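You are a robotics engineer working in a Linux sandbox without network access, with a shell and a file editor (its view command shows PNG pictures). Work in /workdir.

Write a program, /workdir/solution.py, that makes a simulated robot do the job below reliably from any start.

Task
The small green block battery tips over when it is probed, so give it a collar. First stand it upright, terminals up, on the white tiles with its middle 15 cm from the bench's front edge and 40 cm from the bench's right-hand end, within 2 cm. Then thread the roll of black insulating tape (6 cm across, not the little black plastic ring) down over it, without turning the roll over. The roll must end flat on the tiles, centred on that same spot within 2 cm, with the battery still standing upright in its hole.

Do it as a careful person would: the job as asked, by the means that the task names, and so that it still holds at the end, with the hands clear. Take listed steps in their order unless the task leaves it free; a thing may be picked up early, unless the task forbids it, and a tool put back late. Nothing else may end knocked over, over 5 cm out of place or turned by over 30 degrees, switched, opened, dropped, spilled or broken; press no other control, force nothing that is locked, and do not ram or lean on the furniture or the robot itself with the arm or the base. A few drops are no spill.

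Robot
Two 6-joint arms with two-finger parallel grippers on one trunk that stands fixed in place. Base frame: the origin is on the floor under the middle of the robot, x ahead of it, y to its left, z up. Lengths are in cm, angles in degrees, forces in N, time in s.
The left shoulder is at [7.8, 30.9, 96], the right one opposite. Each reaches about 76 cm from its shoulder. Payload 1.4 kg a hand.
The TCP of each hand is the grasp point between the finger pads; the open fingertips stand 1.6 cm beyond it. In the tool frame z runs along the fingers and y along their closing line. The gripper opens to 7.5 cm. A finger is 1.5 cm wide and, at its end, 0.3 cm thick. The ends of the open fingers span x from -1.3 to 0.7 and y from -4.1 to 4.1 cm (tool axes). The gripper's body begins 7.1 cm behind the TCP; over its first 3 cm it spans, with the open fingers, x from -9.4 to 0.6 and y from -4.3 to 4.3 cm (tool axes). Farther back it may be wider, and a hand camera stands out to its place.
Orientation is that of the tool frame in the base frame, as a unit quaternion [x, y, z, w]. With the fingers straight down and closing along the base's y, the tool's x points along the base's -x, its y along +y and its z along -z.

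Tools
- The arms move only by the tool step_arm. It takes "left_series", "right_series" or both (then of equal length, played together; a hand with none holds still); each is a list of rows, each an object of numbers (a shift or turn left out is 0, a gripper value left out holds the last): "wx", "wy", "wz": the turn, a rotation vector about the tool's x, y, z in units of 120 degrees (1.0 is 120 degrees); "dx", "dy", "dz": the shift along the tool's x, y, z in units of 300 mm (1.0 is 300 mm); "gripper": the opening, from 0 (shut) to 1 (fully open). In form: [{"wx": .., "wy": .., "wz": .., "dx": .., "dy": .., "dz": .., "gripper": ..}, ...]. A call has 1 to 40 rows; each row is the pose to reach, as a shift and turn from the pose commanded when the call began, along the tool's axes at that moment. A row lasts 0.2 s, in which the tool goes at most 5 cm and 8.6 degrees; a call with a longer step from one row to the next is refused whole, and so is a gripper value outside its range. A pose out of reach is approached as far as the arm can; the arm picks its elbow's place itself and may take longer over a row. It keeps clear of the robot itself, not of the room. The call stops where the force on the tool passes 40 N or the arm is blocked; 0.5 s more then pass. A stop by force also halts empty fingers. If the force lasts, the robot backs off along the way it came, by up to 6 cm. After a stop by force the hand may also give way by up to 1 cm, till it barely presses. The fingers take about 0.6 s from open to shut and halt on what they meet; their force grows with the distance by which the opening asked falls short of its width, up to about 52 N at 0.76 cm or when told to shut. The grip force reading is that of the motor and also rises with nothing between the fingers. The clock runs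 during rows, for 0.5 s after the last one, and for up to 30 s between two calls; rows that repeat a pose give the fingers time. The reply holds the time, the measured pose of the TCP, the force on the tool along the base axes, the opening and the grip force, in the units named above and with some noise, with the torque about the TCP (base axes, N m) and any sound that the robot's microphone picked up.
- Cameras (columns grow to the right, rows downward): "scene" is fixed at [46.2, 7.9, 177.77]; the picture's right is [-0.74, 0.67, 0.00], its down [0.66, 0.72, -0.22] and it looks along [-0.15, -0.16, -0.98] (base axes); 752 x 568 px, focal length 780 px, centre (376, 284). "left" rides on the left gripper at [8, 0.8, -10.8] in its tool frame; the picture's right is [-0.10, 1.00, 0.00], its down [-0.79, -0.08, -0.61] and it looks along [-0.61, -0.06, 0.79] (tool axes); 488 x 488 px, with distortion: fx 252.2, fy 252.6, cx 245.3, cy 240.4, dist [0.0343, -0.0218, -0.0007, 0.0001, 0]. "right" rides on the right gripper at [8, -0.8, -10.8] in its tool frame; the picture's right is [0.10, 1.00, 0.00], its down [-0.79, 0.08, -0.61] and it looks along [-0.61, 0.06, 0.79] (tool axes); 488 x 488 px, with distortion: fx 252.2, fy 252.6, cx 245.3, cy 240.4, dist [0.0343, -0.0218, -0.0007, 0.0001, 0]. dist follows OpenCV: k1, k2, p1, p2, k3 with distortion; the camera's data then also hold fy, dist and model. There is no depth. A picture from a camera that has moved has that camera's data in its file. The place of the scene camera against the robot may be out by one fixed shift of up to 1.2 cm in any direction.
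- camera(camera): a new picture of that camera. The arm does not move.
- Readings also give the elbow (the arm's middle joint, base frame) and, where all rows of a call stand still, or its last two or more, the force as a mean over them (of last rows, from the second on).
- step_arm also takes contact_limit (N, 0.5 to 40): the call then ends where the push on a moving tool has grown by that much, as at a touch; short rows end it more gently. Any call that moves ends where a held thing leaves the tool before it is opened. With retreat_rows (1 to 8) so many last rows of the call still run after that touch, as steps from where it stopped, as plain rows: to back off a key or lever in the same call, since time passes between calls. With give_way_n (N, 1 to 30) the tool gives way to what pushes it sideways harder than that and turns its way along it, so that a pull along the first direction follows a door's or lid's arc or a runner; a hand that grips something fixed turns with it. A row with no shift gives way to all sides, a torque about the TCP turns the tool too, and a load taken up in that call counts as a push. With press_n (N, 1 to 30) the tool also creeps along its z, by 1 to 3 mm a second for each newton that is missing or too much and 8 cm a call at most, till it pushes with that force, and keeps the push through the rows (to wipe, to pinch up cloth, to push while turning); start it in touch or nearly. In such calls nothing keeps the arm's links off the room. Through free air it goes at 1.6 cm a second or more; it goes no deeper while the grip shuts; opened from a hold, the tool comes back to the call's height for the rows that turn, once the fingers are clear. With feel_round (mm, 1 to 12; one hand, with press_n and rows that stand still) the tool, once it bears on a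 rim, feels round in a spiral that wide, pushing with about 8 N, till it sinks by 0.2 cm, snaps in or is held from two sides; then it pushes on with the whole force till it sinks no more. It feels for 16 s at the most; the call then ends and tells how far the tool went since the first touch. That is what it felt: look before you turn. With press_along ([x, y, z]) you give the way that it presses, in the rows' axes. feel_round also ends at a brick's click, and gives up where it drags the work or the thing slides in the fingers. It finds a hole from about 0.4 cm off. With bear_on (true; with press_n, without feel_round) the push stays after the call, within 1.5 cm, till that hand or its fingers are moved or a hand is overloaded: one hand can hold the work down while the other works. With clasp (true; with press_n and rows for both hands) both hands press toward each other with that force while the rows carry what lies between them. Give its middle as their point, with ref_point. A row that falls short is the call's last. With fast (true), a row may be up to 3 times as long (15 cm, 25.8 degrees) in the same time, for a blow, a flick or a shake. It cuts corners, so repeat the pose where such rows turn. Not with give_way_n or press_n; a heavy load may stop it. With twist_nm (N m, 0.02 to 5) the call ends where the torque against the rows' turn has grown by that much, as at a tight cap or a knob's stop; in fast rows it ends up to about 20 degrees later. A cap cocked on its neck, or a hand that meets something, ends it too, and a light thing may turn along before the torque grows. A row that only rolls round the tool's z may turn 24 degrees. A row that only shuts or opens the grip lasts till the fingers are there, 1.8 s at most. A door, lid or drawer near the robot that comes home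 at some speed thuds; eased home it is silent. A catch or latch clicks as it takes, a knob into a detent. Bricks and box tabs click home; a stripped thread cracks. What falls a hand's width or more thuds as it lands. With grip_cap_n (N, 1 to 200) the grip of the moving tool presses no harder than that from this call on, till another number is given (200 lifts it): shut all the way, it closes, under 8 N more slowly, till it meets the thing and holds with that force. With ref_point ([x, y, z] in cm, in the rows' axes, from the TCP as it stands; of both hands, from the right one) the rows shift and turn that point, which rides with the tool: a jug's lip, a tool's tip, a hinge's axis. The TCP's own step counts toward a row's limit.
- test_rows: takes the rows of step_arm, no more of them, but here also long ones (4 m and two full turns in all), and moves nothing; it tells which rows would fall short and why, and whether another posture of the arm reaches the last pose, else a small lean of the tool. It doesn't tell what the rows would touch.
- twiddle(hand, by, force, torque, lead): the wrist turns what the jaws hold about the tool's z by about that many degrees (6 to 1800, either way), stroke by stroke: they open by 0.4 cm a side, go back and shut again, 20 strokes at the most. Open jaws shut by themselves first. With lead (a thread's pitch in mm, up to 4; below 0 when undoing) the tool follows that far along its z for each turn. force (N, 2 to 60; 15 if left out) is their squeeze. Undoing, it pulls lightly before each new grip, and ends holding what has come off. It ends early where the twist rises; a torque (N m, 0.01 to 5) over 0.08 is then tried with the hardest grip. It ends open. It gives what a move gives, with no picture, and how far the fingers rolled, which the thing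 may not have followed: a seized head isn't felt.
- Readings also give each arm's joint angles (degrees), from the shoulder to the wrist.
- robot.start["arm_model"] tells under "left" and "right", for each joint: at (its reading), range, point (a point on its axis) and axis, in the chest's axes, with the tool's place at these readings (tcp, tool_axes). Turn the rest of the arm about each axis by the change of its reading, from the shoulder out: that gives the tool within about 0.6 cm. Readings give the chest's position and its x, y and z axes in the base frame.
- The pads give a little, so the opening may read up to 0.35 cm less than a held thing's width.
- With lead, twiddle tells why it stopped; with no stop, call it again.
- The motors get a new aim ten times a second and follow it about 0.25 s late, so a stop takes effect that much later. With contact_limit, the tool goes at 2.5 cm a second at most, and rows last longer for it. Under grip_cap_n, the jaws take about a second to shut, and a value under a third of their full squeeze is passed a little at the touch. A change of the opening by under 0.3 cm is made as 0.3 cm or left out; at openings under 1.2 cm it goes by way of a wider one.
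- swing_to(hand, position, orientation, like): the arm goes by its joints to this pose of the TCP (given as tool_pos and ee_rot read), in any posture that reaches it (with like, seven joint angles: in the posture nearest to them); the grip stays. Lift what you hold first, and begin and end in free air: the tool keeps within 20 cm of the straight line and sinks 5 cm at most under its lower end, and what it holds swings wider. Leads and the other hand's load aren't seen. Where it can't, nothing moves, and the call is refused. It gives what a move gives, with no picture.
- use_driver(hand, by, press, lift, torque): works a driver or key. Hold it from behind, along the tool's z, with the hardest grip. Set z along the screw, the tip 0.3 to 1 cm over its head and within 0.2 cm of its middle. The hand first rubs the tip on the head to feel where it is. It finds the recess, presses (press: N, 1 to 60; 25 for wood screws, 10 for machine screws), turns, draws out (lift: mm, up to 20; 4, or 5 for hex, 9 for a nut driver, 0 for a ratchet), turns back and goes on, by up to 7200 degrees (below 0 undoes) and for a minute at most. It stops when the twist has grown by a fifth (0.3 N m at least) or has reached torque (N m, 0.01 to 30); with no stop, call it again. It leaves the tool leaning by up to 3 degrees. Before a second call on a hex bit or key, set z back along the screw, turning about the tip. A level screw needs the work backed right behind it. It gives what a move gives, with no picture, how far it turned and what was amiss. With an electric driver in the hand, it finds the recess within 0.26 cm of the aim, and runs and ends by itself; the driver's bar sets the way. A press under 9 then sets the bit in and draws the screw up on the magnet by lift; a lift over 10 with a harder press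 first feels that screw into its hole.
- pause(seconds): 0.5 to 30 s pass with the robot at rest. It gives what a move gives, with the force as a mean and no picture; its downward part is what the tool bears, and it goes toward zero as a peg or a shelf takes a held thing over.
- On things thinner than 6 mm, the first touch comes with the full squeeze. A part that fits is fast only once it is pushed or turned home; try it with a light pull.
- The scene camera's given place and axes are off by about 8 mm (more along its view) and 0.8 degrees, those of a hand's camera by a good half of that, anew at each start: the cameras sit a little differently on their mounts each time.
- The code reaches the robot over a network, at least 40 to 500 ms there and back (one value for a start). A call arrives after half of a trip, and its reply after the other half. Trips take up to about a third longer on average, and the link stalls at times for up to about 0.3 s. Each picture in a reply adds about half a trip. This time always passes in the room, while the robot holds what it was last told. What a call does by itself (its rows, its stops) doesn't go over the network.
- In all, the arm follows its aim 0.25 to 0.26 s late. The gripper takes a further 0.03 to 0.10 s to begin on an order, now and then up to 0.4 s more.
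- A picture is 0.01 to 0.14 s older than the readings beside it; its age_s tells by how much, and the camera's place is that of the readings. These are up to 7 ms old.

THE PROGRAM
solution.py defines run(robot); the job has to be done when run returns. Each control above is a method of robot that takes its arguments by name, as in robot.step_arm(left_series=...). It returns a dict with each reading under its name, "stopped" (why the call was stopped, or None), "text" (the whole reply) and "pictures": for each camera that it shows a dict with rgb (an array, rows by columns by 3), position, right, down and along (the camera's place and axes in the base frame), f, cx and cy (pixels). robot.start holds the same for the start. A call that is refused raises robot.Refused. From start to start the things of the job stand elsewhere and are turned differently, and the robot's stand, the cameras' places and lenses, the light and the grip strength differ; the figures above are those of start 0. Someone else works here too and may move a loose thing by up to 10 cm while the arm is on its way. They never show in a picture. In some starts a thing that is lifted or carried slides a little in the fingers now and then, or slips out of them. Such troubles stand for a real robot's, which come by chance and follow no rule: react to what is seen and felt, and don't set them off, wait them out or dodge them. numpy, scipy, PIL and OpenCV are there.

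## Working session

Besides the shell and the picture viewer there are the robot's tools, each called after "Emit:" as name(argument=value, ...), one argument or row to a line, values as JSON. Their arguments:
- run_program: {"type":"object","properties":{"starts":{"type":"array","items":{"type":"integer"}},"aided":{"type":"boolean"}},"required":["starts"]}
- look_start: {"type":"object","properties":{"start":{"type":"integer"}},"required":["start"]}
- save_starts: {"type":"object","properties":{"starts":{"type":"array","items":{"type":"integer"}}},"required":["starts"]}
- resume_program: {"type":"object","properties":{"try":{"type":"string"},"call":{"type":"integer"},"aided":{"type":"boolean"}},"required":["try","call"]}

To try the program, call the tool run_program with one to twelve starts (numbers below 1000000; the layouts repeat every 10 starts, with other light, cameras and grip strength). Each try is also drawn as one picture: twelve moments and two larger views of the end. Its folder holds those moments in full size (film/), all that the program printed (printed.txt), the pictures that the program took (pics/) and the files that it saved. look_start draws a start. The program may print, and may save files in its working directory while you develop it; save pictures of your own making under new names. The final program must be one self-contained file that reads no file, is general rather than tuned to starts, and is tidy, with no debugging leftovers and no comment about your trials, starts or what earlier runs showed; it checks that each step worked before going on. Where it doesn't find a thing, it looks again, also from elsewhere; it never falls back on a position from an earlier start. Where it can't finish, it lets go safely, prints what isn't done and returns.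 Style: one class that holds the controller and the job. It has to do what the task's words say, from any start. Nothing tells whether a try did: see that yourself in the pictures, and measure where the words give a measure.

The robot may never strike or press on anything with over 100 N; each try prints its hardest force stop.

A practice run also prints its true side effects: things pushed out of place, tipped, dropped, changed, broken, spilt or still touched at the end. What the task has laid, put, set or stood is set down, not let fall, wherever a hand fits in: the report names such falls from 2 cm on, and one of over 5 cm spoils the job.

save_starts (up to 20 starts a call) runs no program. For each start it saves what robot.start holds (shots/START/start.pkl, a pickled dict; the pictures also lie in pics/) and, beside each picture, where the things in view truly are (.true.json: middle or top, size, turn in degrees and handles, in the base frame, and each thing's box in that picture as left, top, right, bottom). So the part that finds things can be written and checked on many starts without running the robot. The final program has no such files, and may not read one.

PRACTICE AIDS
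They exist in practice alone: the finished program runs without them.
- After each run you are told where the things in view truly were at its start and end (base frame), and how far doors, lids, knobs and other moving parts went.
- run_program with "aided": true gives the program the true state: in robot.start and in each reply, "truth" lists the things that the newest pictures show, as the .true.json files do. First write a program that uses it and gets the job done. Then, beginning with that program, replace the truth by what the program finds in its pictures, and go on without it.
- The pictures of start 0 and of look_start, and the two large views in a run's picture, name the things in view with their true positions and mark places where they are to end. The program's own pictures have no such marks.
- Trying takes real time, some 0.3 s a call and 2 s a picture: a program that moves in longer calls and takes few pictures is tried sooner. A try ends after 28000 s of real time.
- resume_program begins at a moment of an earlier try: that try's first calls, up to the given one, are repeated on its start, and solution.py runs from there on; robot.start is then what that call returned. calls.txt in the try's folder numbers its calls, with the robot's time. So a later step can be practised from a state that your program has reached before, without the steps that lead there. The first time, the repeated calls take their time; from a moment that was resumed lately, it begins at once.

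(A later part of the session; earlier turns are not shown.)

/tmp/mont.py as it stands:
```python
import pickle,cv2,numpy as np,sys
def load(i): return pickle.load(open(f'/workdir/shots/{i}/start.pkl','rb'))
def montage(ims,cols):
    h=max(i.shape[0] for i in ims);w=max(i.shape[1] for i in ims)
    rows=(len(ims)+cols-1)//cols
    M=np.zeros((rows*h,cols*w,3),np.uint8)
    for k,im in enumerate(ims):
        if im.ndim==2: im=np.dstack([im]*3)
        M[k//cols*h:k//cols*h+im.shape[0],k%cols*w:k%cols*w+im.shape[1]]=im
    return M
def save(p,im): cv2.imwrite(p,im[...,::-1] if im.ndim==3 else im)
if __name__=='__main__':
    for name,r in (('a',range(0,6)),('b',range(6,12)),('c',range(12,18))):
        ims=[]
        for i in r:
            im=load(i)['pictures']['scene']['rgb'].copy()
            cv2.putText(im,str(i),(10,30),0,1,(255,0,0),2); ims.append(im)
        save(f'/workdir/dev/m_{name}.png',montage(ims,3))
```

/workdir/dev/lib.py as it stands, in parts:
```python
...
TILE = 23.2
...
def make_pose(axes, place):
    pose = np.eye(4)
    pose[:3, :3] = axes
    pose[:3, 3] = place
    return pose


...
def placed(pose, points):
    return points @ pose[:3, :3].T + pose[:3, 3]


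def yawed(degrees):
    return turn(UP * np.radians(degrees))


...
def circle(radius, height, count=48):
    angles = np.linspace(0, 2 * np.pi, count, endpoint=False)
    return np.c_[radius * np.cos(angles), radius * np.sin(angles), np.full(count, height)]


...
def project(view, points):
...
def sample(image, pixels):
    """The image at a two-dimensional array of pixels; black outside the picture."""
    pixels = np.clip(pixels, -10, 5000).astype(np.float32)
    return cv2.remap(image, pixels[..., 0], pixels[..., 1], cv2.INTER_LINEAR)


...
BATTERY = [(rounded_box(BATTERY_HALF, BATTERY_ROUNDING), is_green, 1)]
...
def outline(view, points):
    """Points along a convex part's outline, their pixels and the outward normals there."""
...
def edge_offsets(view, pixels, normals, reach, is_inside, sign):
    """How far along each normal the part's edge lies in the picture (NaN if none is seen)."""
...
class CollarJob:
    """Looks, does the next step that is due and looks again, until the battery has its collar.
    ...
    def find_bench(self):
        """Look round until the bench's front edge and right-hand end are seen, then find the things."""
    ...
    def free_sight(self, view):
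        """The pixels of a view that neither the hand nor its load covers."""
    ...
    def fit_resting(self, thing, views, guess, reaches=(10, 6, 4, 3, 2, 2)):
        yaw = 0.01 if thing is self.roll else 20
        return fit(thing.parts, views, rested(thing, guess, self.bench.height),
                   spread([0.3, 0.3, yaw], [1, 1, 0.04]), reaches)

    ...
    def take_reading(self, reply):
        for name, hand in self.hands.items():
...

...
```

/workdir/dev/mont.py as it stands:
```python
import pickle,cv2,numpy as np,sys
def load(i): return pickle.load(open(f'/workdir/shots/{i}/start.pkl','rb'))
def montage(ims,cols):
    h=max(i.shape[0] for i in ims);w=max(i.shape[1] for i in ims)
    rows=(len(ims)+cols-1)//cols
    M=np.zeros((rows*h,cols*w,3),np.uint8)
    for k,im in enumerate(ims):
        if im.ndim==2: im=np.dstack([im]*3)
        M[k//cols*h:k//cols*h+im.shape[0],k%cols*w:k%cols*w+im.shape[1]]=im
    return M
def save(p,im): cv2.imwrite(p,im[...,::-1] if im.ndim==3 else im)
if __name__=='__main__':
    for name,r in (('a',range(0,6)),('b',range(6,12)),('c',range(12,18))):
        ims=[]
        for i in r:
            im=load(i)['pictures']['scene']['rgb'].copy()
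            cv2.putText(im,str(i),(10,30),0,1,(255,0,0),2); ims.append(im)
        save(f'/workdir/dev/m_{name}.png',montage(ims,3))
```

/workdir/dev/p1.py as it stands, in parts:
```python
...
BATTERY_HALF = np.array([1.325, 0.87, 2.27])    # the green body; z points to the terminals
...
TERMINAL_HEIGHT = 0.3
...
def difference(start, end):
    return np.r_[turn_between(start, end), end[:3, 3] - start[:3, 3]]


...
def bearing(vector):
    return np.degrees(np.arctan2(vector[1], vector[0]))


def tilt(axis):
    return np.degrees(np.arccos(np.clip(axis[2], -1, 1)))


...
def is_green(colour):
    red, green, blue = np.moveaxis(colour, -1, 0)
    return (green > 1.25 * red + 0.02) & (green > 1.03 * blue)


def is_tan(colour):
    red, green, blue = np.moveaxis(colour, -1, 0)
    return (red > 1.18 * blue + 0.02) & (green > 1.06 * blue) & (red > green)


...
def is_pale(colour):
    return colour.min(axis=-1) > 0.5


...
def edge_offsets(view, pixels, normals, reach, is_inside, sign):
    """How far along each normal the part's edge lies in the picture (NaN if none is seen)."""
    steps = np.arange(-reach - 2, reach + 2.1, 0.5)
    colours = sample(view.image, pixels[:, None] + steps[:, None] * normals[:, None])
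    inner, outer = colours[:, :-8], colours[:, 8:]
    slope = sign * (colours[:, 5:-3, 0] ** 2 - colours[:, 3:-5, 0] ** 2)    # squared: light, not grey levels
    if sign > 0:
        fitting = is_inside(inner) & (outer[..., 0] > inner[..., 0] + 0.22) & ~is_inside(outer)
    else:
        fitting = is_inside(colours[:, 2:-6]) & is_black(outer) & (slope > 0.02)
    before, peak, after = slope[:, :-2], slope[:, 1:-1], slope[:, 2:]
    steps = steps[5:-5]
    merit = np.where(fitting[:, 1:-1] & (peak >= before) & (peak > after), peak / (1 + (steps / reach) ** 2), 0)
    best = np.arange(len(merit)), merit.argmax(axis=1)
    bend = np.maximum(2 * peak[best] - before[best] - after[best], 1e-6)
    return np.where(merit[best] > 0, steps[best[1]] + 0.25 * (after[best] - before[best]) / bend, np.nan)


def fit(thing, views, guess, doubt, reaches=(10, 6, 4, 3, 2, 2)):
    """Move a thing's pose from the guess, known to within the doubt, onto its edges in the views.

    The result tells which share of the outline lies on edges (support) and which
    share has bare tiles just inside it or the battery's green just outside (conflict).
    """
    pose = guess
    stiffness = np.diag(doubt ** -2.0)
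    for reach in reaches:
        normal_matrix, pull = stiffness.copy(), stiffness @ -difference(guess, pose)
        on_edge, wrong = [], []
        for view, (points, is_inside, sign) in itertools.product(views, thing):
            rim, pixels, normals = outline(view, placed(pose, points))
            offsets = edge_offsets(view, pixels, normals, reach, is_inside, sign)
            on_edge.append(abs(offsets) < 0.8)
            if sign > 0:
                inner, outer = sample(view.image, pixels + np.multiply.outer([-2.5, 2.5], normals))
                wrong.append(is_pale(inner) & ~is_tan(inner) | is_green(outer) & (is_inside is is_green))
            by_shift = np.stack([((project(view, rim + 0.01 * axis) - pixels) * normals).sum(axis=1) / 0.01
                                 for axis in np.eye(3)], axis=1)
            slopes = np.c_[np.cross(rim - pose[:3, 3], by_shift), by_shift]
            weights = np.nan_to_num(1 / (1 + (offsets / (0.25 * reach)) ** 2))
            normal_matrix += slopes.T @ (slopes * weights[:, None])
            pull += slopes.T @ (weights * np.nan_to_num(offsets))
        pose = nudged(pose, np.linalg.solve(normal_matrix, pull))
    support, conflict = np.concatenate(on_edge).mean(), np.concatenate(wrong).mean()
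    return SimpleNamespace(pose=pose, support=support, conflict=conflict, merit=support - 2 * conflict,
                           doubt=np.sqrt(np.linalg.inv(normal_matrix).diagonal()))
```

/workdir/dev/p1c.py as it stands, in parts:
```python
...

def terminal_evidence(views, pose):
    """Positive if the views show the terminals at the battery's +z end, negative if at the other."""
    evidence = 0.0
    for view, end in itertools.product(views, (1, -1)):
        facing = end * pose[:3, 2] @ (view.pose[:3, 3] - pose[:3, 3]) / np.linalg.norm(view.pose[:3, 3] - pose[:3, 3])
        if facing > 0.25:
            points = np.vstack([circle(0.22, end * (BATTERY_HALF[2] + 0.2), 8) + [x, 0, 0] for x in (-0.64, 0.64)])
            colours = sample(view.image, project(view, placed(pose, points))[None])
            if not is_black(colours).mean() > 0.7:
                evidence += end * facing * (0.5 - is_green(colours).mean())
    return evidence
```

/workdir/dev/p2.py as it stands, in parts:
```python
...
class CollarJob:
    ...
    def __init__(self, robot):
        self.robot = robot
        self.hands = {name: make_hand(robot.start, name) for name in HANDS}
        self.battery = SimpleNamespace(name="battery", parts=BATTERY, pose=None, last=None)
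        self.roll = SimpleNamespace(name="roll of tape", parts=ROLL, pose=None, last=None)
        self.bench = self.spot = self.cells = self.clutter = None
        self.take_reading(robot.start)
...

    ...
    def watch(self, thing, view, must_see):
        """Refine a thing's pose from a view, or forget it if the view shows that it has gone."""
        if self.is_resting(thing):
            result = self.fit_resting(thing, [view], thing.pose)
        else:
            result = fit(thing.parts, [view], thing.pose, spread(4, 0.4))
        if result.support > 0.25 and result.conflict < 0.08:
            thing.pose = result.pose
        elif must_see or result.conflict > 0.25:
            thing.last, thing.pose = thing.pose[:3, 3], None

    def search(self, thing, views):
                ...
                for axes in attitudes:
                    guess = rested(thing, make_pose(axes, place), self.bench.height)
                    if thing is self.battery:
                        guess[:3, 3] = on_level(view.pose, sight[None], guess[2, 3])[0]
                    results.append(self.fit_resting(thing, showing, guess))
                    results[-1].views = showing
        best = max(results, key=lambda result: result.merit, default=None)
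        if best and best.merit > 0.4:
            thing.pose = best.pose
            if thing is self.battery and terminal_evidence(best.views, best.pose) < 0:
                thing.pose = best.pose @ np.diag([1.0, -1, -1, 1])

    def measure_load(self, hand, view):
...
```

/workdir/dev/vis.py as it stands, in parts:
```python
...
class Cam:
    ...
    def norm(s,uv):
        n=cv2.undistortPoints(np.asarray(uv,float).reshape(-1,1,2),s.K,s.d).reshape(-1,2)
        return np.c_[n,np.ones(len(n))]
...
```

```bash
            hand.joints = np.radians(reply[f"{name}_joint angles"])[hand.arm.moving]
            hand.gap = reply[f"{name}_finger_gap"]
            self.set_read(hand, read_pose(reply, name))

    def check(self, hand, reply):
        """Take in the reply to a move, and make sure that nothing went amiss in it."""
        gap = hand.gap
        self.take_reading(reply)
        if reply["stopped"]:
            hand.commanded = hand.read
        if hand.held and hand.gap < min(gap, 1.5) - 0.3:
            thing, hand.held = hand.held, None
            thing.last = hand.pose[:3, 3]
            raise RuntimeError(f"the {thing.name} has slipped out of the fingers")
        if reply["stopped"]:
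            raise RuntimeError(f"the {hand.name} arm was stopped: {reply['stopped']}")

    def set_gap(self, hand, *gaps, **options):
        rows = [{"gripper": float(gap / FULL_OPENING)} for gap in gaps for _ in range(2)]
        self.check(hand, self.robot.step_arm(**{f"{hand.name}_series": rows}, **options))

    def swing(self, hand, pose):
        """Go to a pose well above the bench, by the joints."""
        joints = None
        for _ in range(2):
            read = nudged(pose, -error_slopes(hand.arm, joints) @ hand.error) if joints is not None else pose
            joints = inverse(hand.arm, read, joints)[0]
        read = forward(hand.arm, np.clip(joints, *(hand.arm.limits + [0.03, -0.03]).T))[0]
        like = np.zeros(7)
        like[hand.arm.moving] = np.degrees(joints)
        reply = self.robot.swing_to(hand=hand.name, position=read[:3, 3].tolist(), like=like.tolist(),
                                    orientation=Rotation.from_matrix(read[:3, :3]).as_quat().tolist())
        hand.commanded, hand.parked = read, False
        self.check(hand, reply)

    def glide(self, hand, goals, pace):
        """Move along straight lines, by `pace` a row, each joint led by as much as it lags.

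        Returns the way that each joint last went: 0 up, 1 down, -1 not at all.
        """
        poses = in_steps(hand.pose, goals, pace, 3 * pace)
        last_step = difference(poses[-1], ([hand.pose] + poses)[-2])
        poses[-1:] = [nudged(poses[-1], share * last_step) for share in (0.5, 0.2, 0)]
        joints = anchor = hand.joints
        lead = inverse(hand.arm, hand.commanded, joints)[0] - joints
        ways, commands = np.full(6, -1), []
        for pose in poses:
            previous = joints
            joints = inverse(hand.arm, nudged(pose, -error_slopes(hand.arm, joints) @ hand.error), joints)[0]
            going = abs(joints - anchor) > np.radians(0.04)
            ways, anchor = np.where(going, joints < anchor, ways), np.where(going, joints, anchor)
            new_lead = np.where(ways < 0, lead, hand.lag[ways, range(6)])
            if abs(new_lead - lead).max() > np.radians(0.3):
                commands.append(forward(hand.arm, previous + new_lead)[0])
            lead = new_lead
            commands.append(forward(hand.arm, joints + lead)[0])
        commands = in_steps(hand.commanded, commands, 4.5, 8)
        for first in range(0, len(commands), 40):
            rows = []
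            for command in commands[first:first + 40]:
                change = difference(np.eye(4), np.linalg.inv(hand.commanded) @ command) / spread(120, 30)
                rows.append(dict(zip(("wx", "wy", "wz", "dx", "dy", "dz"), change.tolist())))
            reply = self.robot.step_arm(**{f"{hand.name}_series": rows})
            hand.commanded = command
            self.check(hand, reply)
        return ways, joints - hand.joints

    def settle(self, hand, goal, tolerance, pace=0.8, touching=False):
        """Glide to a goal until the readings agree, and learn from the misses how the joints lag."""
        for _ in range(1 if touching else 4):
            if not touching and np.all(abs(difference(hand.pose, goal)) < spread(1, tolerance)):
                return
            ways, misses = self.glide(hand, [goal], pace)
            for joint in np.nonzero((ways >= 0) & (not touching))[0]:
                hand.lag[ways[joint], joint] += 0.6 * np.clip(misses[joint], -0.01, 0.01)

    def carry(self, hand, goal):
        """Take the load to just above a goal, low over the bench and over what stands in the way."""
        load = placed(hand.load, solid(hand.held))[::3]
        balls = np.vstack([hand_balls(hand.gap), np.c_[load, np.zeros(len(load))]])
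        posts = self.posts()
        poses = [hand.pose] + in_steps(hand.pose, [goal], 1.0, 4)
        for index, pose in enumerate(poses):
            pose = shifted(pose, UP * (self.bench.height + CARRY_HEIGHT - placed(pose, load)[:, 2].min()))
            while clearance(pose, balls, posts) < 1.0:
                pose = shifted(pose, UP * 0.2)
            poses[index] = pose
        places = np.array([pose[:3, 3] for pose in poses])
        heights = (places[:, 2] - 1.5 * np.linalg.norm(places[:, None, :2] - places[:, :2], axis=2)).max(axis=1)
        heights[-1] = max(heights[-1], goal[2, 3])
        self.glide(hand, [shifted(pose, UP * (height - pose[2, 3])) for pose, height in zip(poses, heights)], 1.6)

    def rise(self, hand):
        tips = placed(hand.pose, FINGER_END)[:, 2].min()
        self.glide(hand, [shifted(hand.pose, UP * (self.bench.height + HOVER_HEIGHT - tips))], 1.0)
        self.set_gap(hand, FULL_OPENING)

    def park(self, hand):
        if not hand.parked:
            shoulder = hand.arm.points[0]
            self.swing(hand, tool_pose([shoulder[0] + 22, 1.2 * shoulder[1], 100], 0, 0))
            hand.parked = True

    def make_way(self, hand):
        for other in self.hands.values():
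            if other is not hand:
                self.park(other)

    def look_out(self, hand, place):
        """Bring a hand's camera where it sees a place from as high and as steeply as the arm allows."""
        heading = bearing(np.subtract(place, hand.arm.points[0, :2]))
        for lean, height in itertools.product((0, 10, 20, 30), (100, 97)):
            pose = tool_pose([0, 0, height], heading, lean)
            seen = on_level(pose @ hand.mount, np.array([[0, -0.43, 1]]), height - 19)[0]
            pose = shifted(pose, np.r_[place - seen[:2], 0])
            if inverse(hand.arm, pose)[1] > 3:
                if min(apart(pose[:3, 3], other.pose[:3, 3]) for other in self.hands.values() if other is not hand) < 28:
                    self.make_way(hand)
                self.swing(hand, pose)
                return True
        return False


def run(robot):
    CollarJob(robot).run()
E
python - <<'E'
s=open('/workdir/dev/p2.py').read()
s=s.replace('''        views = [self.photograph(hand, picture) for hand in self.hands.values()
                 for picture in [self.robot.start["pictures"][hand.name] if hand.joints_at_start else None]]
''','''        views = list(self.first_views)
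''')
s=s.replace('''        self.take_reading(robot.start)
''','''        self.take_reading(robot.start)
        self.first_views = [self.photograph(self.hands[name], robot.start["pictures"][name]) for name in HANDS]
''')
open('/workdir/dev/p2.py','w').write(s)
E
cat > rec.py <<'E'


# ---- development recorder ----
import pickle as _pickle
class _Rec:
    def __init__(s, robot):
        s._r = robot; s.start = robot.start; s.Refused = robot.Refused
        s.log = [('start', {}, robot.start)]
    def __getattr__(s, n):
        f = getattr(s._r, n)
        def g(**k):
            try: r = f(**k)
            except s.Refused as e:
                s.log.append((n, k, {'refused': str(e), 'pictures': {}})); raise
            s.log.append((n, k, r)); return r
        return g
_run = run
def run(robot):
    r = _Rec(robot)
    try:
        _run(r)
    finally:
        _pickle.dump(r.log, open('log.pkl', 'wb'))
E
cat > build.sh <<'E'
#!/bin/sh
cd /workdir/dev; cat p1.py p1b.py p1c.py p2.py > lib.py
if [ "$1" = final ]; then cp lib.py ../solution.py; else cat lib.py $1 rec.py > ../solution.py; fi
E
chmod +x build.sh; ./build.sh
cat > t12.py <<'E'
from lib import *
import pickle,time,sys
np.set_printoptions(precision=2,suppress=True,linewidth=220)
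BX=[83.8,78.8,73.8,83.8,83.8,78.8,78.8,78.8,73.8,78.8];BY=[35.5,30.5,25.5,35.5,25.5,25.5,30.5,35.5,30.5,35.5]
class R:
    Refused=KeyError
for s in range(10):
    L=pickle.load(open(f'/workdir/runs/005_start{s}/log.pkl','rb'))
    r=R();r.start=L[0][2];j=CollarJob(r)
    seq=iter([(6,7),(1,2),(3,4),(8,9)])
    def look_out(hand,place):
        a,b=next(seq);j.take_reading(L[a][2]);r.camera=lambda camera:L[b][2]
    j.look_out=look_out
    t0=time.time();j.find_bench();t1=time.time()
    o=np.array([BX[s]-83.8,BY[s]-35.5]);dg=np.r_[(j.bench.joints-np.array([43.28,-36.08])-o+TILE/2)%TILE-TILE/2,j.bench.height-79.6]
    T={t['name']:t for n,k,q in L for t in q['truth']}
    print(s,'spot',j.spot-dg-np.r_[o,0],[ (h.mount-h.stated_mount)[:3,3] for h in j.hands.values()],end=' ')
    for th,n in ((j.battery,'green block battery'),(j.roll,'insulating tape')):
        print(None if th.pose is None else (th.pose[:3,3]-dg-T[n]['centre'],int(tilt(th.pose[:3,2]))),end=' ')
    def pick(hand,thing,grip): print('\n   ',thing.name,hand.name,round(bearing(grip[:3,1]@yawed(90))),round(180-tilt(grip[:3,2])),end=' ')
    def put(hand,up,place): print(place-j.spot,end=' ');j.battery.pose=rested(j.battery,make_pose(np.eye(3),place),j.bench.height)
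    j.pick=pick;j.put=put;j.thread=lambda h:print('thread',end=' ')
    try: j.next_step();j.next_step()
    except Exception as e: print(repr(e))
    print('t %.1f %.1f'%(t1-t0,time.time()-t1),j.clutter.sum())
E
python t12.py
```

```text
0 spot [54.68  0.92 79.6 ] [array([-0.23,  0.09,  0.34]), array([0.26, 0.3 , 0.4 ])] (array([-0.01,  0.03, -0.13]), 0) (array([-0.01,  0.02,  0.05]), 0) 
    battery right 59 28 [0. 0. 0.] 
    roll of tape right 30 28 thread t 2.1 6.5 1322
1 spot [54.68  0.92 79.6 ] [array([ 0.23, -0.31, -0.2 ]), array([-0.29, -0.22,  1.27])] None (array([0.02, 0.01, 0.05]), 0) TypeError("'NoneType' object is not subscriptable")
t 2.1 0.0 1678
2 spot [54.78  0.92 79.6 ] [array([-0.8 , -0.41,  0.04]), array([-0.17, -0.07, -0.33])] None (array([0.  , 0.01, 0.07]), 0) TypeError("'NoneType' object is not subscriptable")
t 2.0 0.0 1253
3 spot [54.78  0.92 79.6 ] [array([ 0.36,  0.17, -0.68]), array([ 0.53,  0.32, -0.29])] (array([ 0.01,  0.03, -0.14]), 0) (array([-0.  ,  0.02,  0.08]), 0) 
    battery left -50 28 [0. 0. 0.] 
    roll of tape right 30 36 thread t 2.4 4.5 1298
4 spot [54.68  0.92 79.6 ] [array([ 0.48, -0.33, -0.35]), array([-1.11,  0.19,  0.72])] None (array([0.01, 0.01, 0.06]), 0) TypeError("'NoneType' object is not subscriptable")
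t 2.0 0.0 1672
5 spot [54.78  0.92 79.6 ] [array([-0.55, -0.23,  0.66]), array([0.19, 0.3 , 0.39])] (array([ 0.02,  0.  , -0.14]), 0) (array([0.01, 0.01, 0.06]), 0) 
    battery left 6 36 [0. 0. 0.] 
    roll of tape right 30 28 thread t 2.0 4.3 1080
6 spot [54.58  0.92 79.6 ] [array([-0.67, -0.66,  0.92]), array([ 0.77,  0.29, -0.14])] (array([ 0.01,  0.04, -0.14]), 0) (array([0.01, 0.02, 0.07]), 0) 
    battery left 5 20 [0. 0. 0.] 
    roll of tape left -45 20 thread t 2.0 4.4 958
7 spot [54.78  0.92 79.6 ] [array([ 0.94, -0.46, -0.99]), array([ 0.6 , -0.18, -0.23])] (array([ 0.  ,  0.01, -0.14]), 0) (array([ 0.02, -0.01,  0.06]), 0) 
    battery left 17 28 [0. 0. 0.] 
    roll of tape right 30 28 thread t 2.0 3.1 1144
8 spot [54.78  0.92 79.6 ] [array([ 0.88,  0.06, -0.65]), array([-0.12,  0.2 , -0.2 ])] (array([ 0.01,  0.01, -0.14]), 0) (array([0.02, 0.02, 0.04]), 0) 
    battery left -7 20 [0. 0. 0.] 
    roll of tape right 30 20 thread t 2.1 5.9 963
9 spot [54.58  0.92 79.6 ] [array([0.14, 0.24, 0.03]), array([-0.05, -0.25,  0.16])] (array([ 0.  ,  0.02, -0.13]), 0) (array([0.01, 0.01, 0.06]), 0) 
    battery left -54 20 [0. 0. 0.] 
    roll of tape left -30 20 thread t 1.9 4.4 1215
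```

```bash
cd /workdir/dev; cat > ov.py <<'E'
from lib import *
from mont import *
def overlay(v,things,size=110,zoom=4,centre=None):
    c=project(v,things[0][1][:3,3]) if centre is None else centre
    o=np.round(c-size/2)
    px=o+np.stack(np.meshgrid(np.arange(size*zoom),np.arange(size*zoom)),-1)/zoom
    im=np.clip(sample(v.image,px)*215,0,255).astype(np.uint8).copy()
    for th,pose in things:
        for pts,ins,sg in th:
            rim,uv,n=outline(v,placed(pose,pts));off=edge_offsets(v,uv,n,2,ins,sg)
            for q,f in zip((uv-o)*zoom,off):
                if abs(q).max()<5000: cv2.circle(im,(int(round(q[0])),int(round(q[1]))),1,(255,255,0) if abs(f)<.8 else (255,0,0),-1)
    return im
E
cat > t13.py <<'E'
from ov import *
import pickle,time,sys
np.set_printoptions(precision=2,suppress=True,linewidth=220)
BX=[83.8,78.8,73.8,83.8,83.8,78.8,78.8,78.8,73.8,78.8];BY=[35.5,30.5,25.5,35.5,25.5,25.5,30.5,35.5,30.5,35.5]
class R:
    Refused=KeyError
ims=[]
for s in range(10):
    L=pickle.load(open(f'/workdir/runs/005_start{s}/log.pkl','rb'))
    r=R();r.start=L[0][2];j=CollarJob(r)
    seq=iter([(6,7),(1,2),(3,4),(8,9)])
    def look_out(hand,place):
        a,b=next(seq);j.take_reading(L[a][2]);r.camera=lambda camera:L[b][2]
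    j.look_out=look_out;VV=[]
    j.search=lambda t,v:VV.append(v)
    j.find_bench()
    o=np.array([BX[s]-83.8,BY[s]-35.5]);dg=np.r_[(j.bench.joints-np.array([43.28,-36.08])-o+TILE/2)%TILE-TILE/2,j.bench.height-79.6]
    T={t['name']:t for n,k,q in L for t in q['truth']};t=T['green block battery']
    P=make_pose(yawed(t['yaw']),np.array(t['centre'])+dg-[0,0,.13])
    for v in VV[0]:
        if sample(j.free_sight(v),project(v,P[None,None,:3,3]))[0,0]>.5:
            f=j.fit_resting(j.battery,[v],P);im=overlay(v,[(BATTERY,f.pose)],70,3)
            cv2.putText(im,f'{s} {f.support:.2f} {f.conflict:.2f}',(3,15),0,.5,(255,0,255),1);ims.append(im)
save('m_a.png',montage(ims,8))
E
python t13.py
```

```text
(no output)
```

View /workdir/dev/m_a.png

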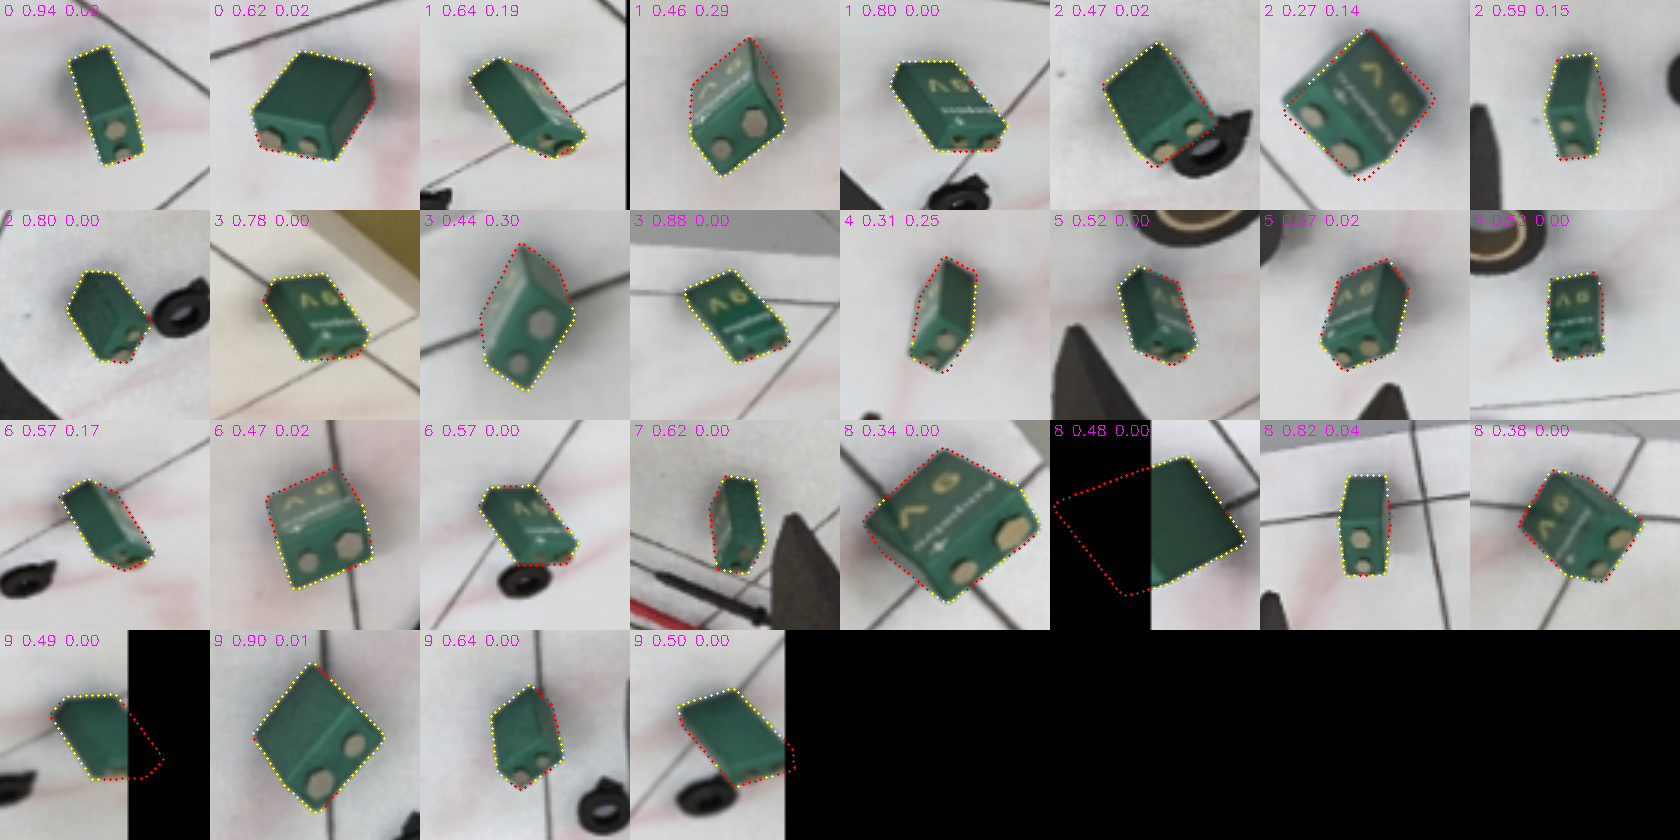

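```bash
cd /workdir/dev; cat > t14.py <<'E'
src=open('t13.py').read()
src=src.replace("            f=j.fit_resting(j.battery,[v],P);im=overlay(v,[(BATTERY,f.pose)],70,3)\n","            rim,uv,n=outline(v,placed(P,BATTERY[0][0]));I.append(sample(v.image,(uv-2*n)[None])[0]);O.append(sample(v.image,(uv+2.5*n)[None])[0]);continue\n").replace("ims=[]","I=[];O=[]").replace("save('m_a.png',montage(ims,8))","")
exec(src)
I=np.vstack(I);O=np.vstack(O);g=(I.max(1)>0)&(O.max(1)>0);I=I[g];O=O[g]
pc=[1,3,10,25,50,75,90,97,99]
np.set_printoptions(precision=3)
for n,X in (('in',I),('in grey',I[I[:,0]>.4]),('out',O)):
    print(n,len(X),'g-r',np.percentile(X[:,1]-X[:,0],pc),'\n   g-b',np.percentile(X[:,1]-X[:,2],pc),'\n   r',np.percentile(X[:,0],pc))
print('step',np.percentile(O[:,0]-I[:,0],pc))
E
python t14.py
```

```text
in 1454 g-r [-0.02   0.012  0.046  0.069  0.097  0.13   0.159  0.176  0.185] 
   g-b [0.015 0.022 0.029 0.037 0.049 0.063 0.075 0.103 0.125] 
   r [0.144 0.159 0.186 0.222 0.267 0.352 0.491 0.601 0.648]
in grey 282 g-r [-0.045 -0.027 -0.001  0.033  0.052  0.069  0.088  0.122  0.132] 
   g-b [0.013 0.021 0.032 0.038 0.051 0.08  0.106 0.135 0.139] 
   r [0.406 0.411 0.425 0.444 0.493 0.562 0.623 0.665 0.684]
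out 1454 g-r [-0.064 -0.05  -0.031 -0.015  0.001  0.009  0.015  0.019  0.022] 
   g-b [-0.024 -0.021 -0.016 -0.009 -0.002  0.007  0.014  0.031  0.05 ] 
   r [0.185 0.501 0.63  0.724 0.826 0.926 0.975 0.997 1.01 ]
step [-0.122  0.106  0.278  0.41   0.543  0.619  0.69   0.73   0.76 ]
```

```bash
cd /workdir/dev; python - <<'E'
s=open('p1.py').read()
s=s.replace('''    return (green > 1.25 * red + 0.02) & (green > 1.03 * blue)
''','''    return (2 * green > red + blue + 0.06) & (green > red + 0.015) & (green > blue)
''')
s=s.replace('''    return colour.min(axis=-1) > 0.5
''','''    return (colour.min(axis=-1) > 0.58) & ~is_green(colour) & ~is_tan(colour)
''')
s=s.replace("inner[..., 0] + 0.22) & ~is_inside(outer)","inner[..., 0] + 0.15) & ~is_inside(outer)")
s=s.replace("wrong.append(is_pale(inner) & ~is_tan(inner) | is_green(outer) & (is_inside is is_green))","wrong.append(is_pale(inner) | is_green(outer) & (outer[:, 0] < 0.5) & (is_inside is is_green))")
open('p1.py','w').write(s)
E
./build.sh; python t13.py; python t12.py | sed 's/array//g'
```

```text
0 spot [54.68  0.92 79.6 ] [([-0.23,  0.09,  0.34]), ([0.26, 0.3 , 0.4 ])] (([-0.01,  0.03, -0.13]), 0) (([-0.01,  0.02,  0.05]), 0) 
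    battery right 59 28 [0. 0. 0.] 
    roll of tape right 30 28 thread t 2.1 6.4 1322
1 spot [54.68  0.92 79.6 ] [([ 0.23, -0.31, -0.2 ]), ([-0.29, -0.22,  1.27])] (([ 0.02,  0.03, -0.13]), 0) (([0.02, 0.01, 0.05]), 0) 
    battery left 11 28 [0. 0. 0.] 
    roll of tape left -30 28 thread t 1.9 4.3 1424
2 spot [54.78  0.92 79.6 ] [([-0.8 , -0.41,  0.04]), ([-0.17, -0.07, -0.33])] (([ 0.02,  0.01, -0.14]), 179) (([0.  , 0.01, 0.07]), 0) 
    battery right 89 20 [-9. 11.  0.] 
    battery right 0 20 [0. 0. 0.] t 2.0 6.1 1020
3 spot [54.78  0.92 79.6 ] [([ 0.36,  0.17, -0.68]), ([ 0.53,  0.32, -0.29])] (([ 0.01,  0.03, -0.14]), 179) (([-0.  ,  0.02,  0.08]), 0) 
    battery left 43 20 [-9.  -0.9  0. ] 
    battery left 0 28 [0. 0. 0.] t 2.4 6.3 1298
4 spot [54.68  0.92 79.6 ] [([ 0.48, -0.33, -0.35]), ([-1.11,  0.19,  0.72])] (([ 0.  ,  0.02, -0.13]), 0) (([0.01, 0.01, 0.06]), 0) 
    battery left -54 44 [0. 0. 0.] 
    roll of tape right 30 20 thread t 2.1 4.5 1559
5 spot [54.78  0.92 79.6 ] [([-0.55, -0.23,  0.66]), ([0.19, 0.3 , 0.39])] (([ 0.01,  0.02, -0.14]), 179) (([0.01, 0.01, 0.06]), 0) 
    battery left 48 20 [-9.   7.2  0. ] 
    battery right 0 20 [0. 0. 0.] t 2.1 6.0 1080
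6 spot [54.58  0.92 79.6 ] [([-0.67, -0.66,  0.92]), ([ 0.77,  0.29, -0.14])] (([ 0.01,  0.04, -0.14]), 0) (([0.01, 0.02, 0.07]), 0) 
    battery left 5 20 [0. 0. 0.] 
    roll of tape left -45 20 thread t 1.9 4.4 958
7 spot [54.78  0.92 79.6 ] [([ 0.94, -0.46, -0.99]), ([ 0.6 , -0.18, -0.23])] (([-0.  , -0.01, -0.13]), 0) (([ 0.02, -0.01,  0.06]), 0) 
    battery left 16 28 [0. 0. 0.] 
    roll of tape right 30 28 thread t 2.0 3.0 1144
8 spot [54.78  0.92 79.6 ] [([ 0.88,  0.06, -0.65]), ([-0.12,  0.2 , -0.2 ])] (([ 0.  ,  0.02, -0.14]), 0) (([0.02, 0.02, 0.04]), 0) 
    battery left -7 20 [0. 0. 0.] 
    roll of tape right 30 20 thread t 2.0 5.8 963
9 spot [54.58  0.92 79.6 ] [([0.14, 0.24, 0.03]), ([-0.05, -0.25,  0.16])] (([ 0.  ,  0.03, -0.14]), 0) (([0.01, 0.01, 0.06]), 0) 
    battery left -53 20 [0. 0. 0.] 
    roll of tape left -30 20 thread t 1.9 4.4 1215
```

View /workdir/dev/m_a.png

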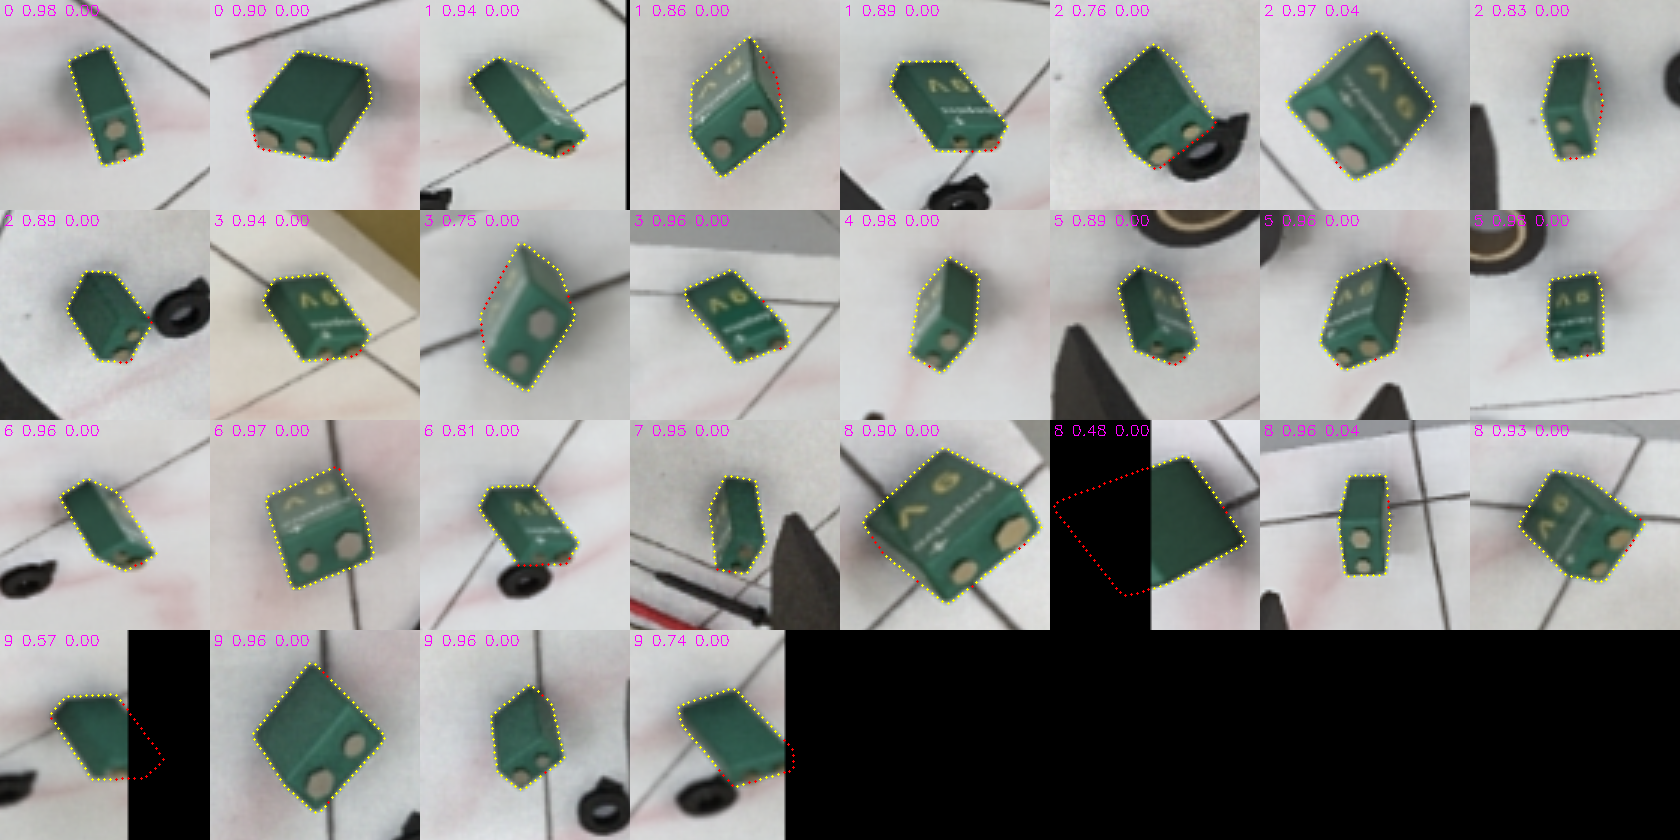

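```bash
cd /workdir/dev; python - <<'E'
s=open('p1c.py').read()
a=s.index('def terminal_evidence')
s=s[:a]+'''def terminal_evidence(view, pose):
    """Positive if a view shows the terminals at the battery's +z end, negative if at the other."""
    towards = (view.pose[:3, 3] - pose[:3, 3]) @ pose[:3, :3]
    end, distance = np.sign(towards[2]), np.linalg.norm(towards)
    facing = abs(towards[2]) / distance
    studs = np.vstack([circle(0.15, BATTERY_HALF[2] + TERMINAL_HEIGHT, 6) + [x, 0, 0] for x in (-0.64, 0.64)])
    face = np.array([[x, y, BATTERY_HALF[2]] for x in (-1.05, -0.1, 0.1, 1.05) for y in (-0.55, 0, 0.55)])
    studs, face = sample(view.image, project(view, placed(pose, np.array([studs, face]) * [1, 1, end])))
    if facing < 0.4 or is_green(face).mean() < 0.5:
        return 0.0
    contrast = np.median(studs[:, 0]) / np.median(face[:, 0])
    return end * facing * (np.clip(contrast, 1, 1.4) - 1.12) / distance
'''
open('p1c.py','w').write(s)
s=open('p2.py').read()
s=s.replace('''            thing.pose = best.pose
            if thing is self.battery and terminal_evidence(best.views, best.pose) < 0:
                thing.pose = best.pose @ np.diag([1.0, -1, -1, 1])
''','''            thing.pose, thing.evidence = best.pose, 0.0
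            self.note_terminals(thing, best.views)

    def note_terminals(self, thing, views):
        """Keep the battery's z axis pointing to the end at which its terminals are seen."""
        if thing is self.battery:
            thing.evidence += sum(terminal_evidence(view, thing.pose) for view in views)
            if thing.evidence < 0:
                thing.pose, thing.evidence = thing.pose @ np.diag([1.0, -1, -1, 1]), -thing.evidence
''')
s=s.replace('''            thing.pose = result.pose
        elif must_see''','''            thing.pose = result.pose
            self.note_terminals(thing, [view] if result.support > 0.6 else [])
        elif must_see''')
s=s.replace('parts=BATTERY, pose=None, last=None)','parts=BATTERY, pose=None, last=None, evidence=0.0)')
open('p2.py','w').write(s)
E
cat > dbg.py <<'E'


# ---- development tracing ----
np.set_printoptions(precision=2, suppress=True, linewidth=200)
_trace = []
def _wrap(name, show):
    f = getattr(CollarJob, name)
    def g(self, *a, **k):
        try:
            return f(self, *a, **k)
        finally:
            _trace.append(f"[{len(getattr(self.robot, 'log', []))}] {name} " + show(self, *a, **k))
            open('trace.txt', 'a').write(_trace[-1] + '\n')
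    setattr(CollarJob, name, g)
def _thing(j, t):
    for h in j.hands.values():
        if h.held is t:
            P = h.pose @ h.load
            return f"held {P[:3,3]-j.spot} t{tilt(P[:3,2]):.1f} in{h.load[:3,3]}"
    return 'None' if t.pose is None else f"{t.pose[:3,3]-j.spot} t{tilt(t.pose[:3,2]):.0f} y{bearing(t.pose[:3,0]):.0f}"
_wrap('look', lambda j, h, **k: f"{h.name[0]} n{j._n} B {_thing(j, j.battery)} R {_thing(j, j.roll)}")
_wrap('settle', lambda j, h, goal, *a, **k: f"miss {difference(goal, h.pose)[3:]} {np.degrees(np.linalg.norm(difference(goal, h.pose)[:3])):.1f}")
_wrap('carry', lambda j, h, goal: f"miss {difference(goal, h.pose)[3:]}")
_wrap('pick', lambda j, h, t, grip: f"{h.name} {t.name} h{bearing(grip[:3,1]@yawed(90)):.0f} l{180-tilt(grip[:3,2]):.0f} gap {h.gap}")
_wrap('find_bench', lambda j: f"{j.spot} {vars(j.bench) if j.bench else ''}")
_loc = CollarJob.locate
def _locate(self, view):
    p = view.hand.pose
    _loc(self, view)
    self._n = f"{view.joint_count} d{np.linalg.norm(difference(p, view.hand.pose)[3:]):.2f}/{np.degrees(np.linalg.norm(difference(p, view.hand.pose)[:3])):.1f}"
CollarJob.locate = _locate
E
./build.sh dbg.py; python t12.py | sed 's/array//g' | grep -o '), [0-9]*) ((' | tr '\n' ' '
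```

```text
), 0) (( ), 0) (( ), 0) (( ), 0) (( ), 0) (( ), 0) (( ), 0) (( ), 0) (( ), 0) (( ), 0) (( 
```

Emit:
run_program(
  starts=[0],
  aided=true,
)

```text
start 0: the program ran to its end; ended at 117 s after 83 calls; force stops 0; side effects: none; picture: runs/006_start0/film.png
truly, at the start (base frame, cm): green block battery middle [45.4, 1.9, 82.0], turned 59.0 degrees; tiled bench top [83.8, 35.5, 79.6], turned -90.0 degrees; insulating tape middle [43.2, -19.6, 80.5], turned -95.0 degrees; black plastic ring middle [56.6, 7.4, 80.0], turned -90.0 degrees; black test lead middle [68.8, -20.8, 79.9]
truly, at the end (base frame, cm): green block battery middle [54.6, 0.8, 82.0], turned 29.0 degrees; tiled bench top [83.8, 35.5, 79.6], turned -90.0 degrees; insulating tape middle [54.5, 0.8, 80.5], turned -95.0 degrees; black plastic ring middle [56.6, 7.4, 80.0], turned -90.0 degrees
truly, parts that move: multimeter range dial turns from -120 (shut) to 80 (open) degrees: 0 at the start, 0 to 0 on the way, 0 at the end; multimeter zero knob turns from -90 (shut) to 90 (open) degrees: -60 at the start, -60 to -60 on the way, -60 at the end
Done: the battery stands on its spot, with the roll flat around it.
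```

```bash
cd /workdir; cat runs/006_start0/trace.txt
```

```text
[7] find_bench [54.6   1.1  79.75] {'height': np.float64(79.75), 'joints': array([20. , 10.5]), 'corner': array([ 39.6, -38.9])}
[10] look r n3 d0.30/1.0 B [-9.26  1.02  2.26] t0 y59 R [-11.49 -20.5    0.95] t0 y-0
[12] settle miss [ 0.01 -0.09 -0.14] 0.1
[13] look r n3 d0.14/0.2 B [-9.26  1.06  2.25] t0 y59 R [-11.49 -20.5    0.95] t0 y-0
[14] settle miss [-0.03 -0.08  0.  ] 0.4
[15] look r n2 d0.07/0.0 B [-9.25  1.06  2.27] t0 y58 R [-11.49 -20.5    0.95] t0 y-0
[15] settle miss [-0.05 -0.06 -0.03] 0.9
[18] look r n2 d0.12/0.2 B held [-9.51  0.94  3.34] t0.6 in[-0.13  0.    1.02] R [-11.49 -20.5    0.95] t0 y-0
[18] pick right battery h59 l28 gap 1.7
[19] carry miss [-0.19  0.    1.15]
[20] look r n3 d0.12/0.2 B held [-0.29  0.11  3.5 ] t0.3 in[-0.12 -0.    1.01] R [-11.49 -20.5    0.95] t0 y-0
[22] settle miss [-0.1  -0.06 -0.14] 0.7
[23] look r n2 d0.09/0.0 B held [-0.07 -0.07  2.71] t0.5 in[-0.15  0.01  1.07] R [-11.49 -20.5    0.95] t0 y-0
[24] settle miss [0.02 0.02 0.04] 0.1
[25] look r n2 d0.06/0.1 B held [0.02 0.05 2.19] t0.2 in[-0.15  0.01  1.11] R [-11.49 -20.5    0.95] t0 y-0
[29] look r n5 d0.12/0.2 B [-0.03 -0.11  2.26] t0 y29 R [-11.49 -20.5    0.95] t0 y-0
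[31] look r n4 d0.29/0.7 B [-0.03 -0.11  2.26] t0 y29 R [-11.44 -20.47   0.91] t0 y0
[33] settle miss [0.06 0.13 0.02] 0.4
[34] look r n3 d0.19/0.1 B [-0.03 -0.11  2.26] t0 y29 R [-11.41 -20.45   0.91] t0 y-0
[35] settle miss [ 0.03 -0.07 -0.05] 0.3
[36] look r n2 d0.04/0.0 B [-0.03 -0.11  2.26] t0 y29 R [-11.44 -20.47   0.94] t0 y-0
[36] settle miss [-0.   -0.02 -0.05] 0.2
[39] look r n3 d0.07/0.1 B [-0.03 -0.11  2.26] t0 y29 R held [-11.56 -20.54   2.17] t0.1 in[-0.01  0.01  1.23]
[39] pick right roll of tape h30 l28 gap 6.08
[40] carry miss [-0.12 -0.1  -0.17]
[41] look r n4 d0.48/0.7 B [-0.1  -0.08  2.27] t0 y30 R held [-0.09 -0.63  6.5 ] t1.1 in[0.05 0.   1.16]
[45] settle miss [-0.16  0.06  0.01] 0.2
[46] look r n3 d0.01/0.0 B [-0.05 -0.09  2.26] t0 y30 R held [-0.3   0.01  6.48] t0.2 in[0.04 0.   1.17]
[50] settle miss [-0.09 -0.08 -0.04] 0.4
[51] look r n3 d0.14/0.1 B [-0.04 -0.16  2.27] t0 y30 R held [-0.29 -0.11  6.39] t0.6 in[0.05 0.   1.16]
[55] settle miss [-0.03 -0.05 -0.15] 0.2
[56] look r n3 d0.08/0.1 B [-0.06 -0.14  2.27] t0 y31 R held [-0.17 -0.11  6.32] t0.1 in[0.05 0.   1.16]
[57] settle miss [-0.01 -0.02  0.04] 0.0
[58] look r n3 d0.09/0.1 B [-0.07 -0.14  2.27] t0 y29 R held [-0.1  -0.05  6.57] t0.1 in[0.04 0.   1.18]
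[61] settle miss [0.   0.05 0.05] 0.2
[62] look r n3 d0.07/0.1 B [-0.08 -0.09  2.26] t0 y31 R held [-0.16 -0.07  5.81] t0.2 in[0.05 0.01 1.16]
[64] settle miss [-0.02  0.02  0.04] 0.2
[65] look r n3 d0.07/0.1 B [-0.12 -0.09  2.26] t0 y29 R held [-0.13 -0.09  4.89] t0.1 in[0.05 0.01 1.16]
[69] settle miss [-0.04  0.08 -0.1 ] 0.2
[70] look r n2 d0.08/0.2 B [-0.12 -0.09  2.26] t0 y29 R held [-0.1  -0.04  3.33] t0.1 in[0.02 0.01 1.2 ]
[74] settle miss [-0.    0.03 -0.15] 0.1
[75] look r n1 d0.12/0.1 B [-0.12 -0.09  2.26] t0 y29 R held [-0.07 -0.03  1.86] t0.3 in[-0.05 -0.    1.29]
[76] settle miss [0.12 0.02 0.31] 0.4
[77] look r n0 d0.00/0.0 B [-0.12 -0.09  2.26] t0 y29 R held [-0.14 -0.11  1.16] t0.2 in[0.02 0.   1.2 ]
[78] settle miss [-0.   -0.05  0.06] 0.2
[79] look r n1 d0.13/0.1 B [-0.12 -0.09  2.26] t0 y29 R held [-0.24 -0.12  1.03] t0.5 in[0.06 0.   1.16]
[83] look r n4 d0.05/0.1 B [-0.12 -0.13  2.27] t0 y28 R [-0.22 -0.11  0.97] t0 y-0
```

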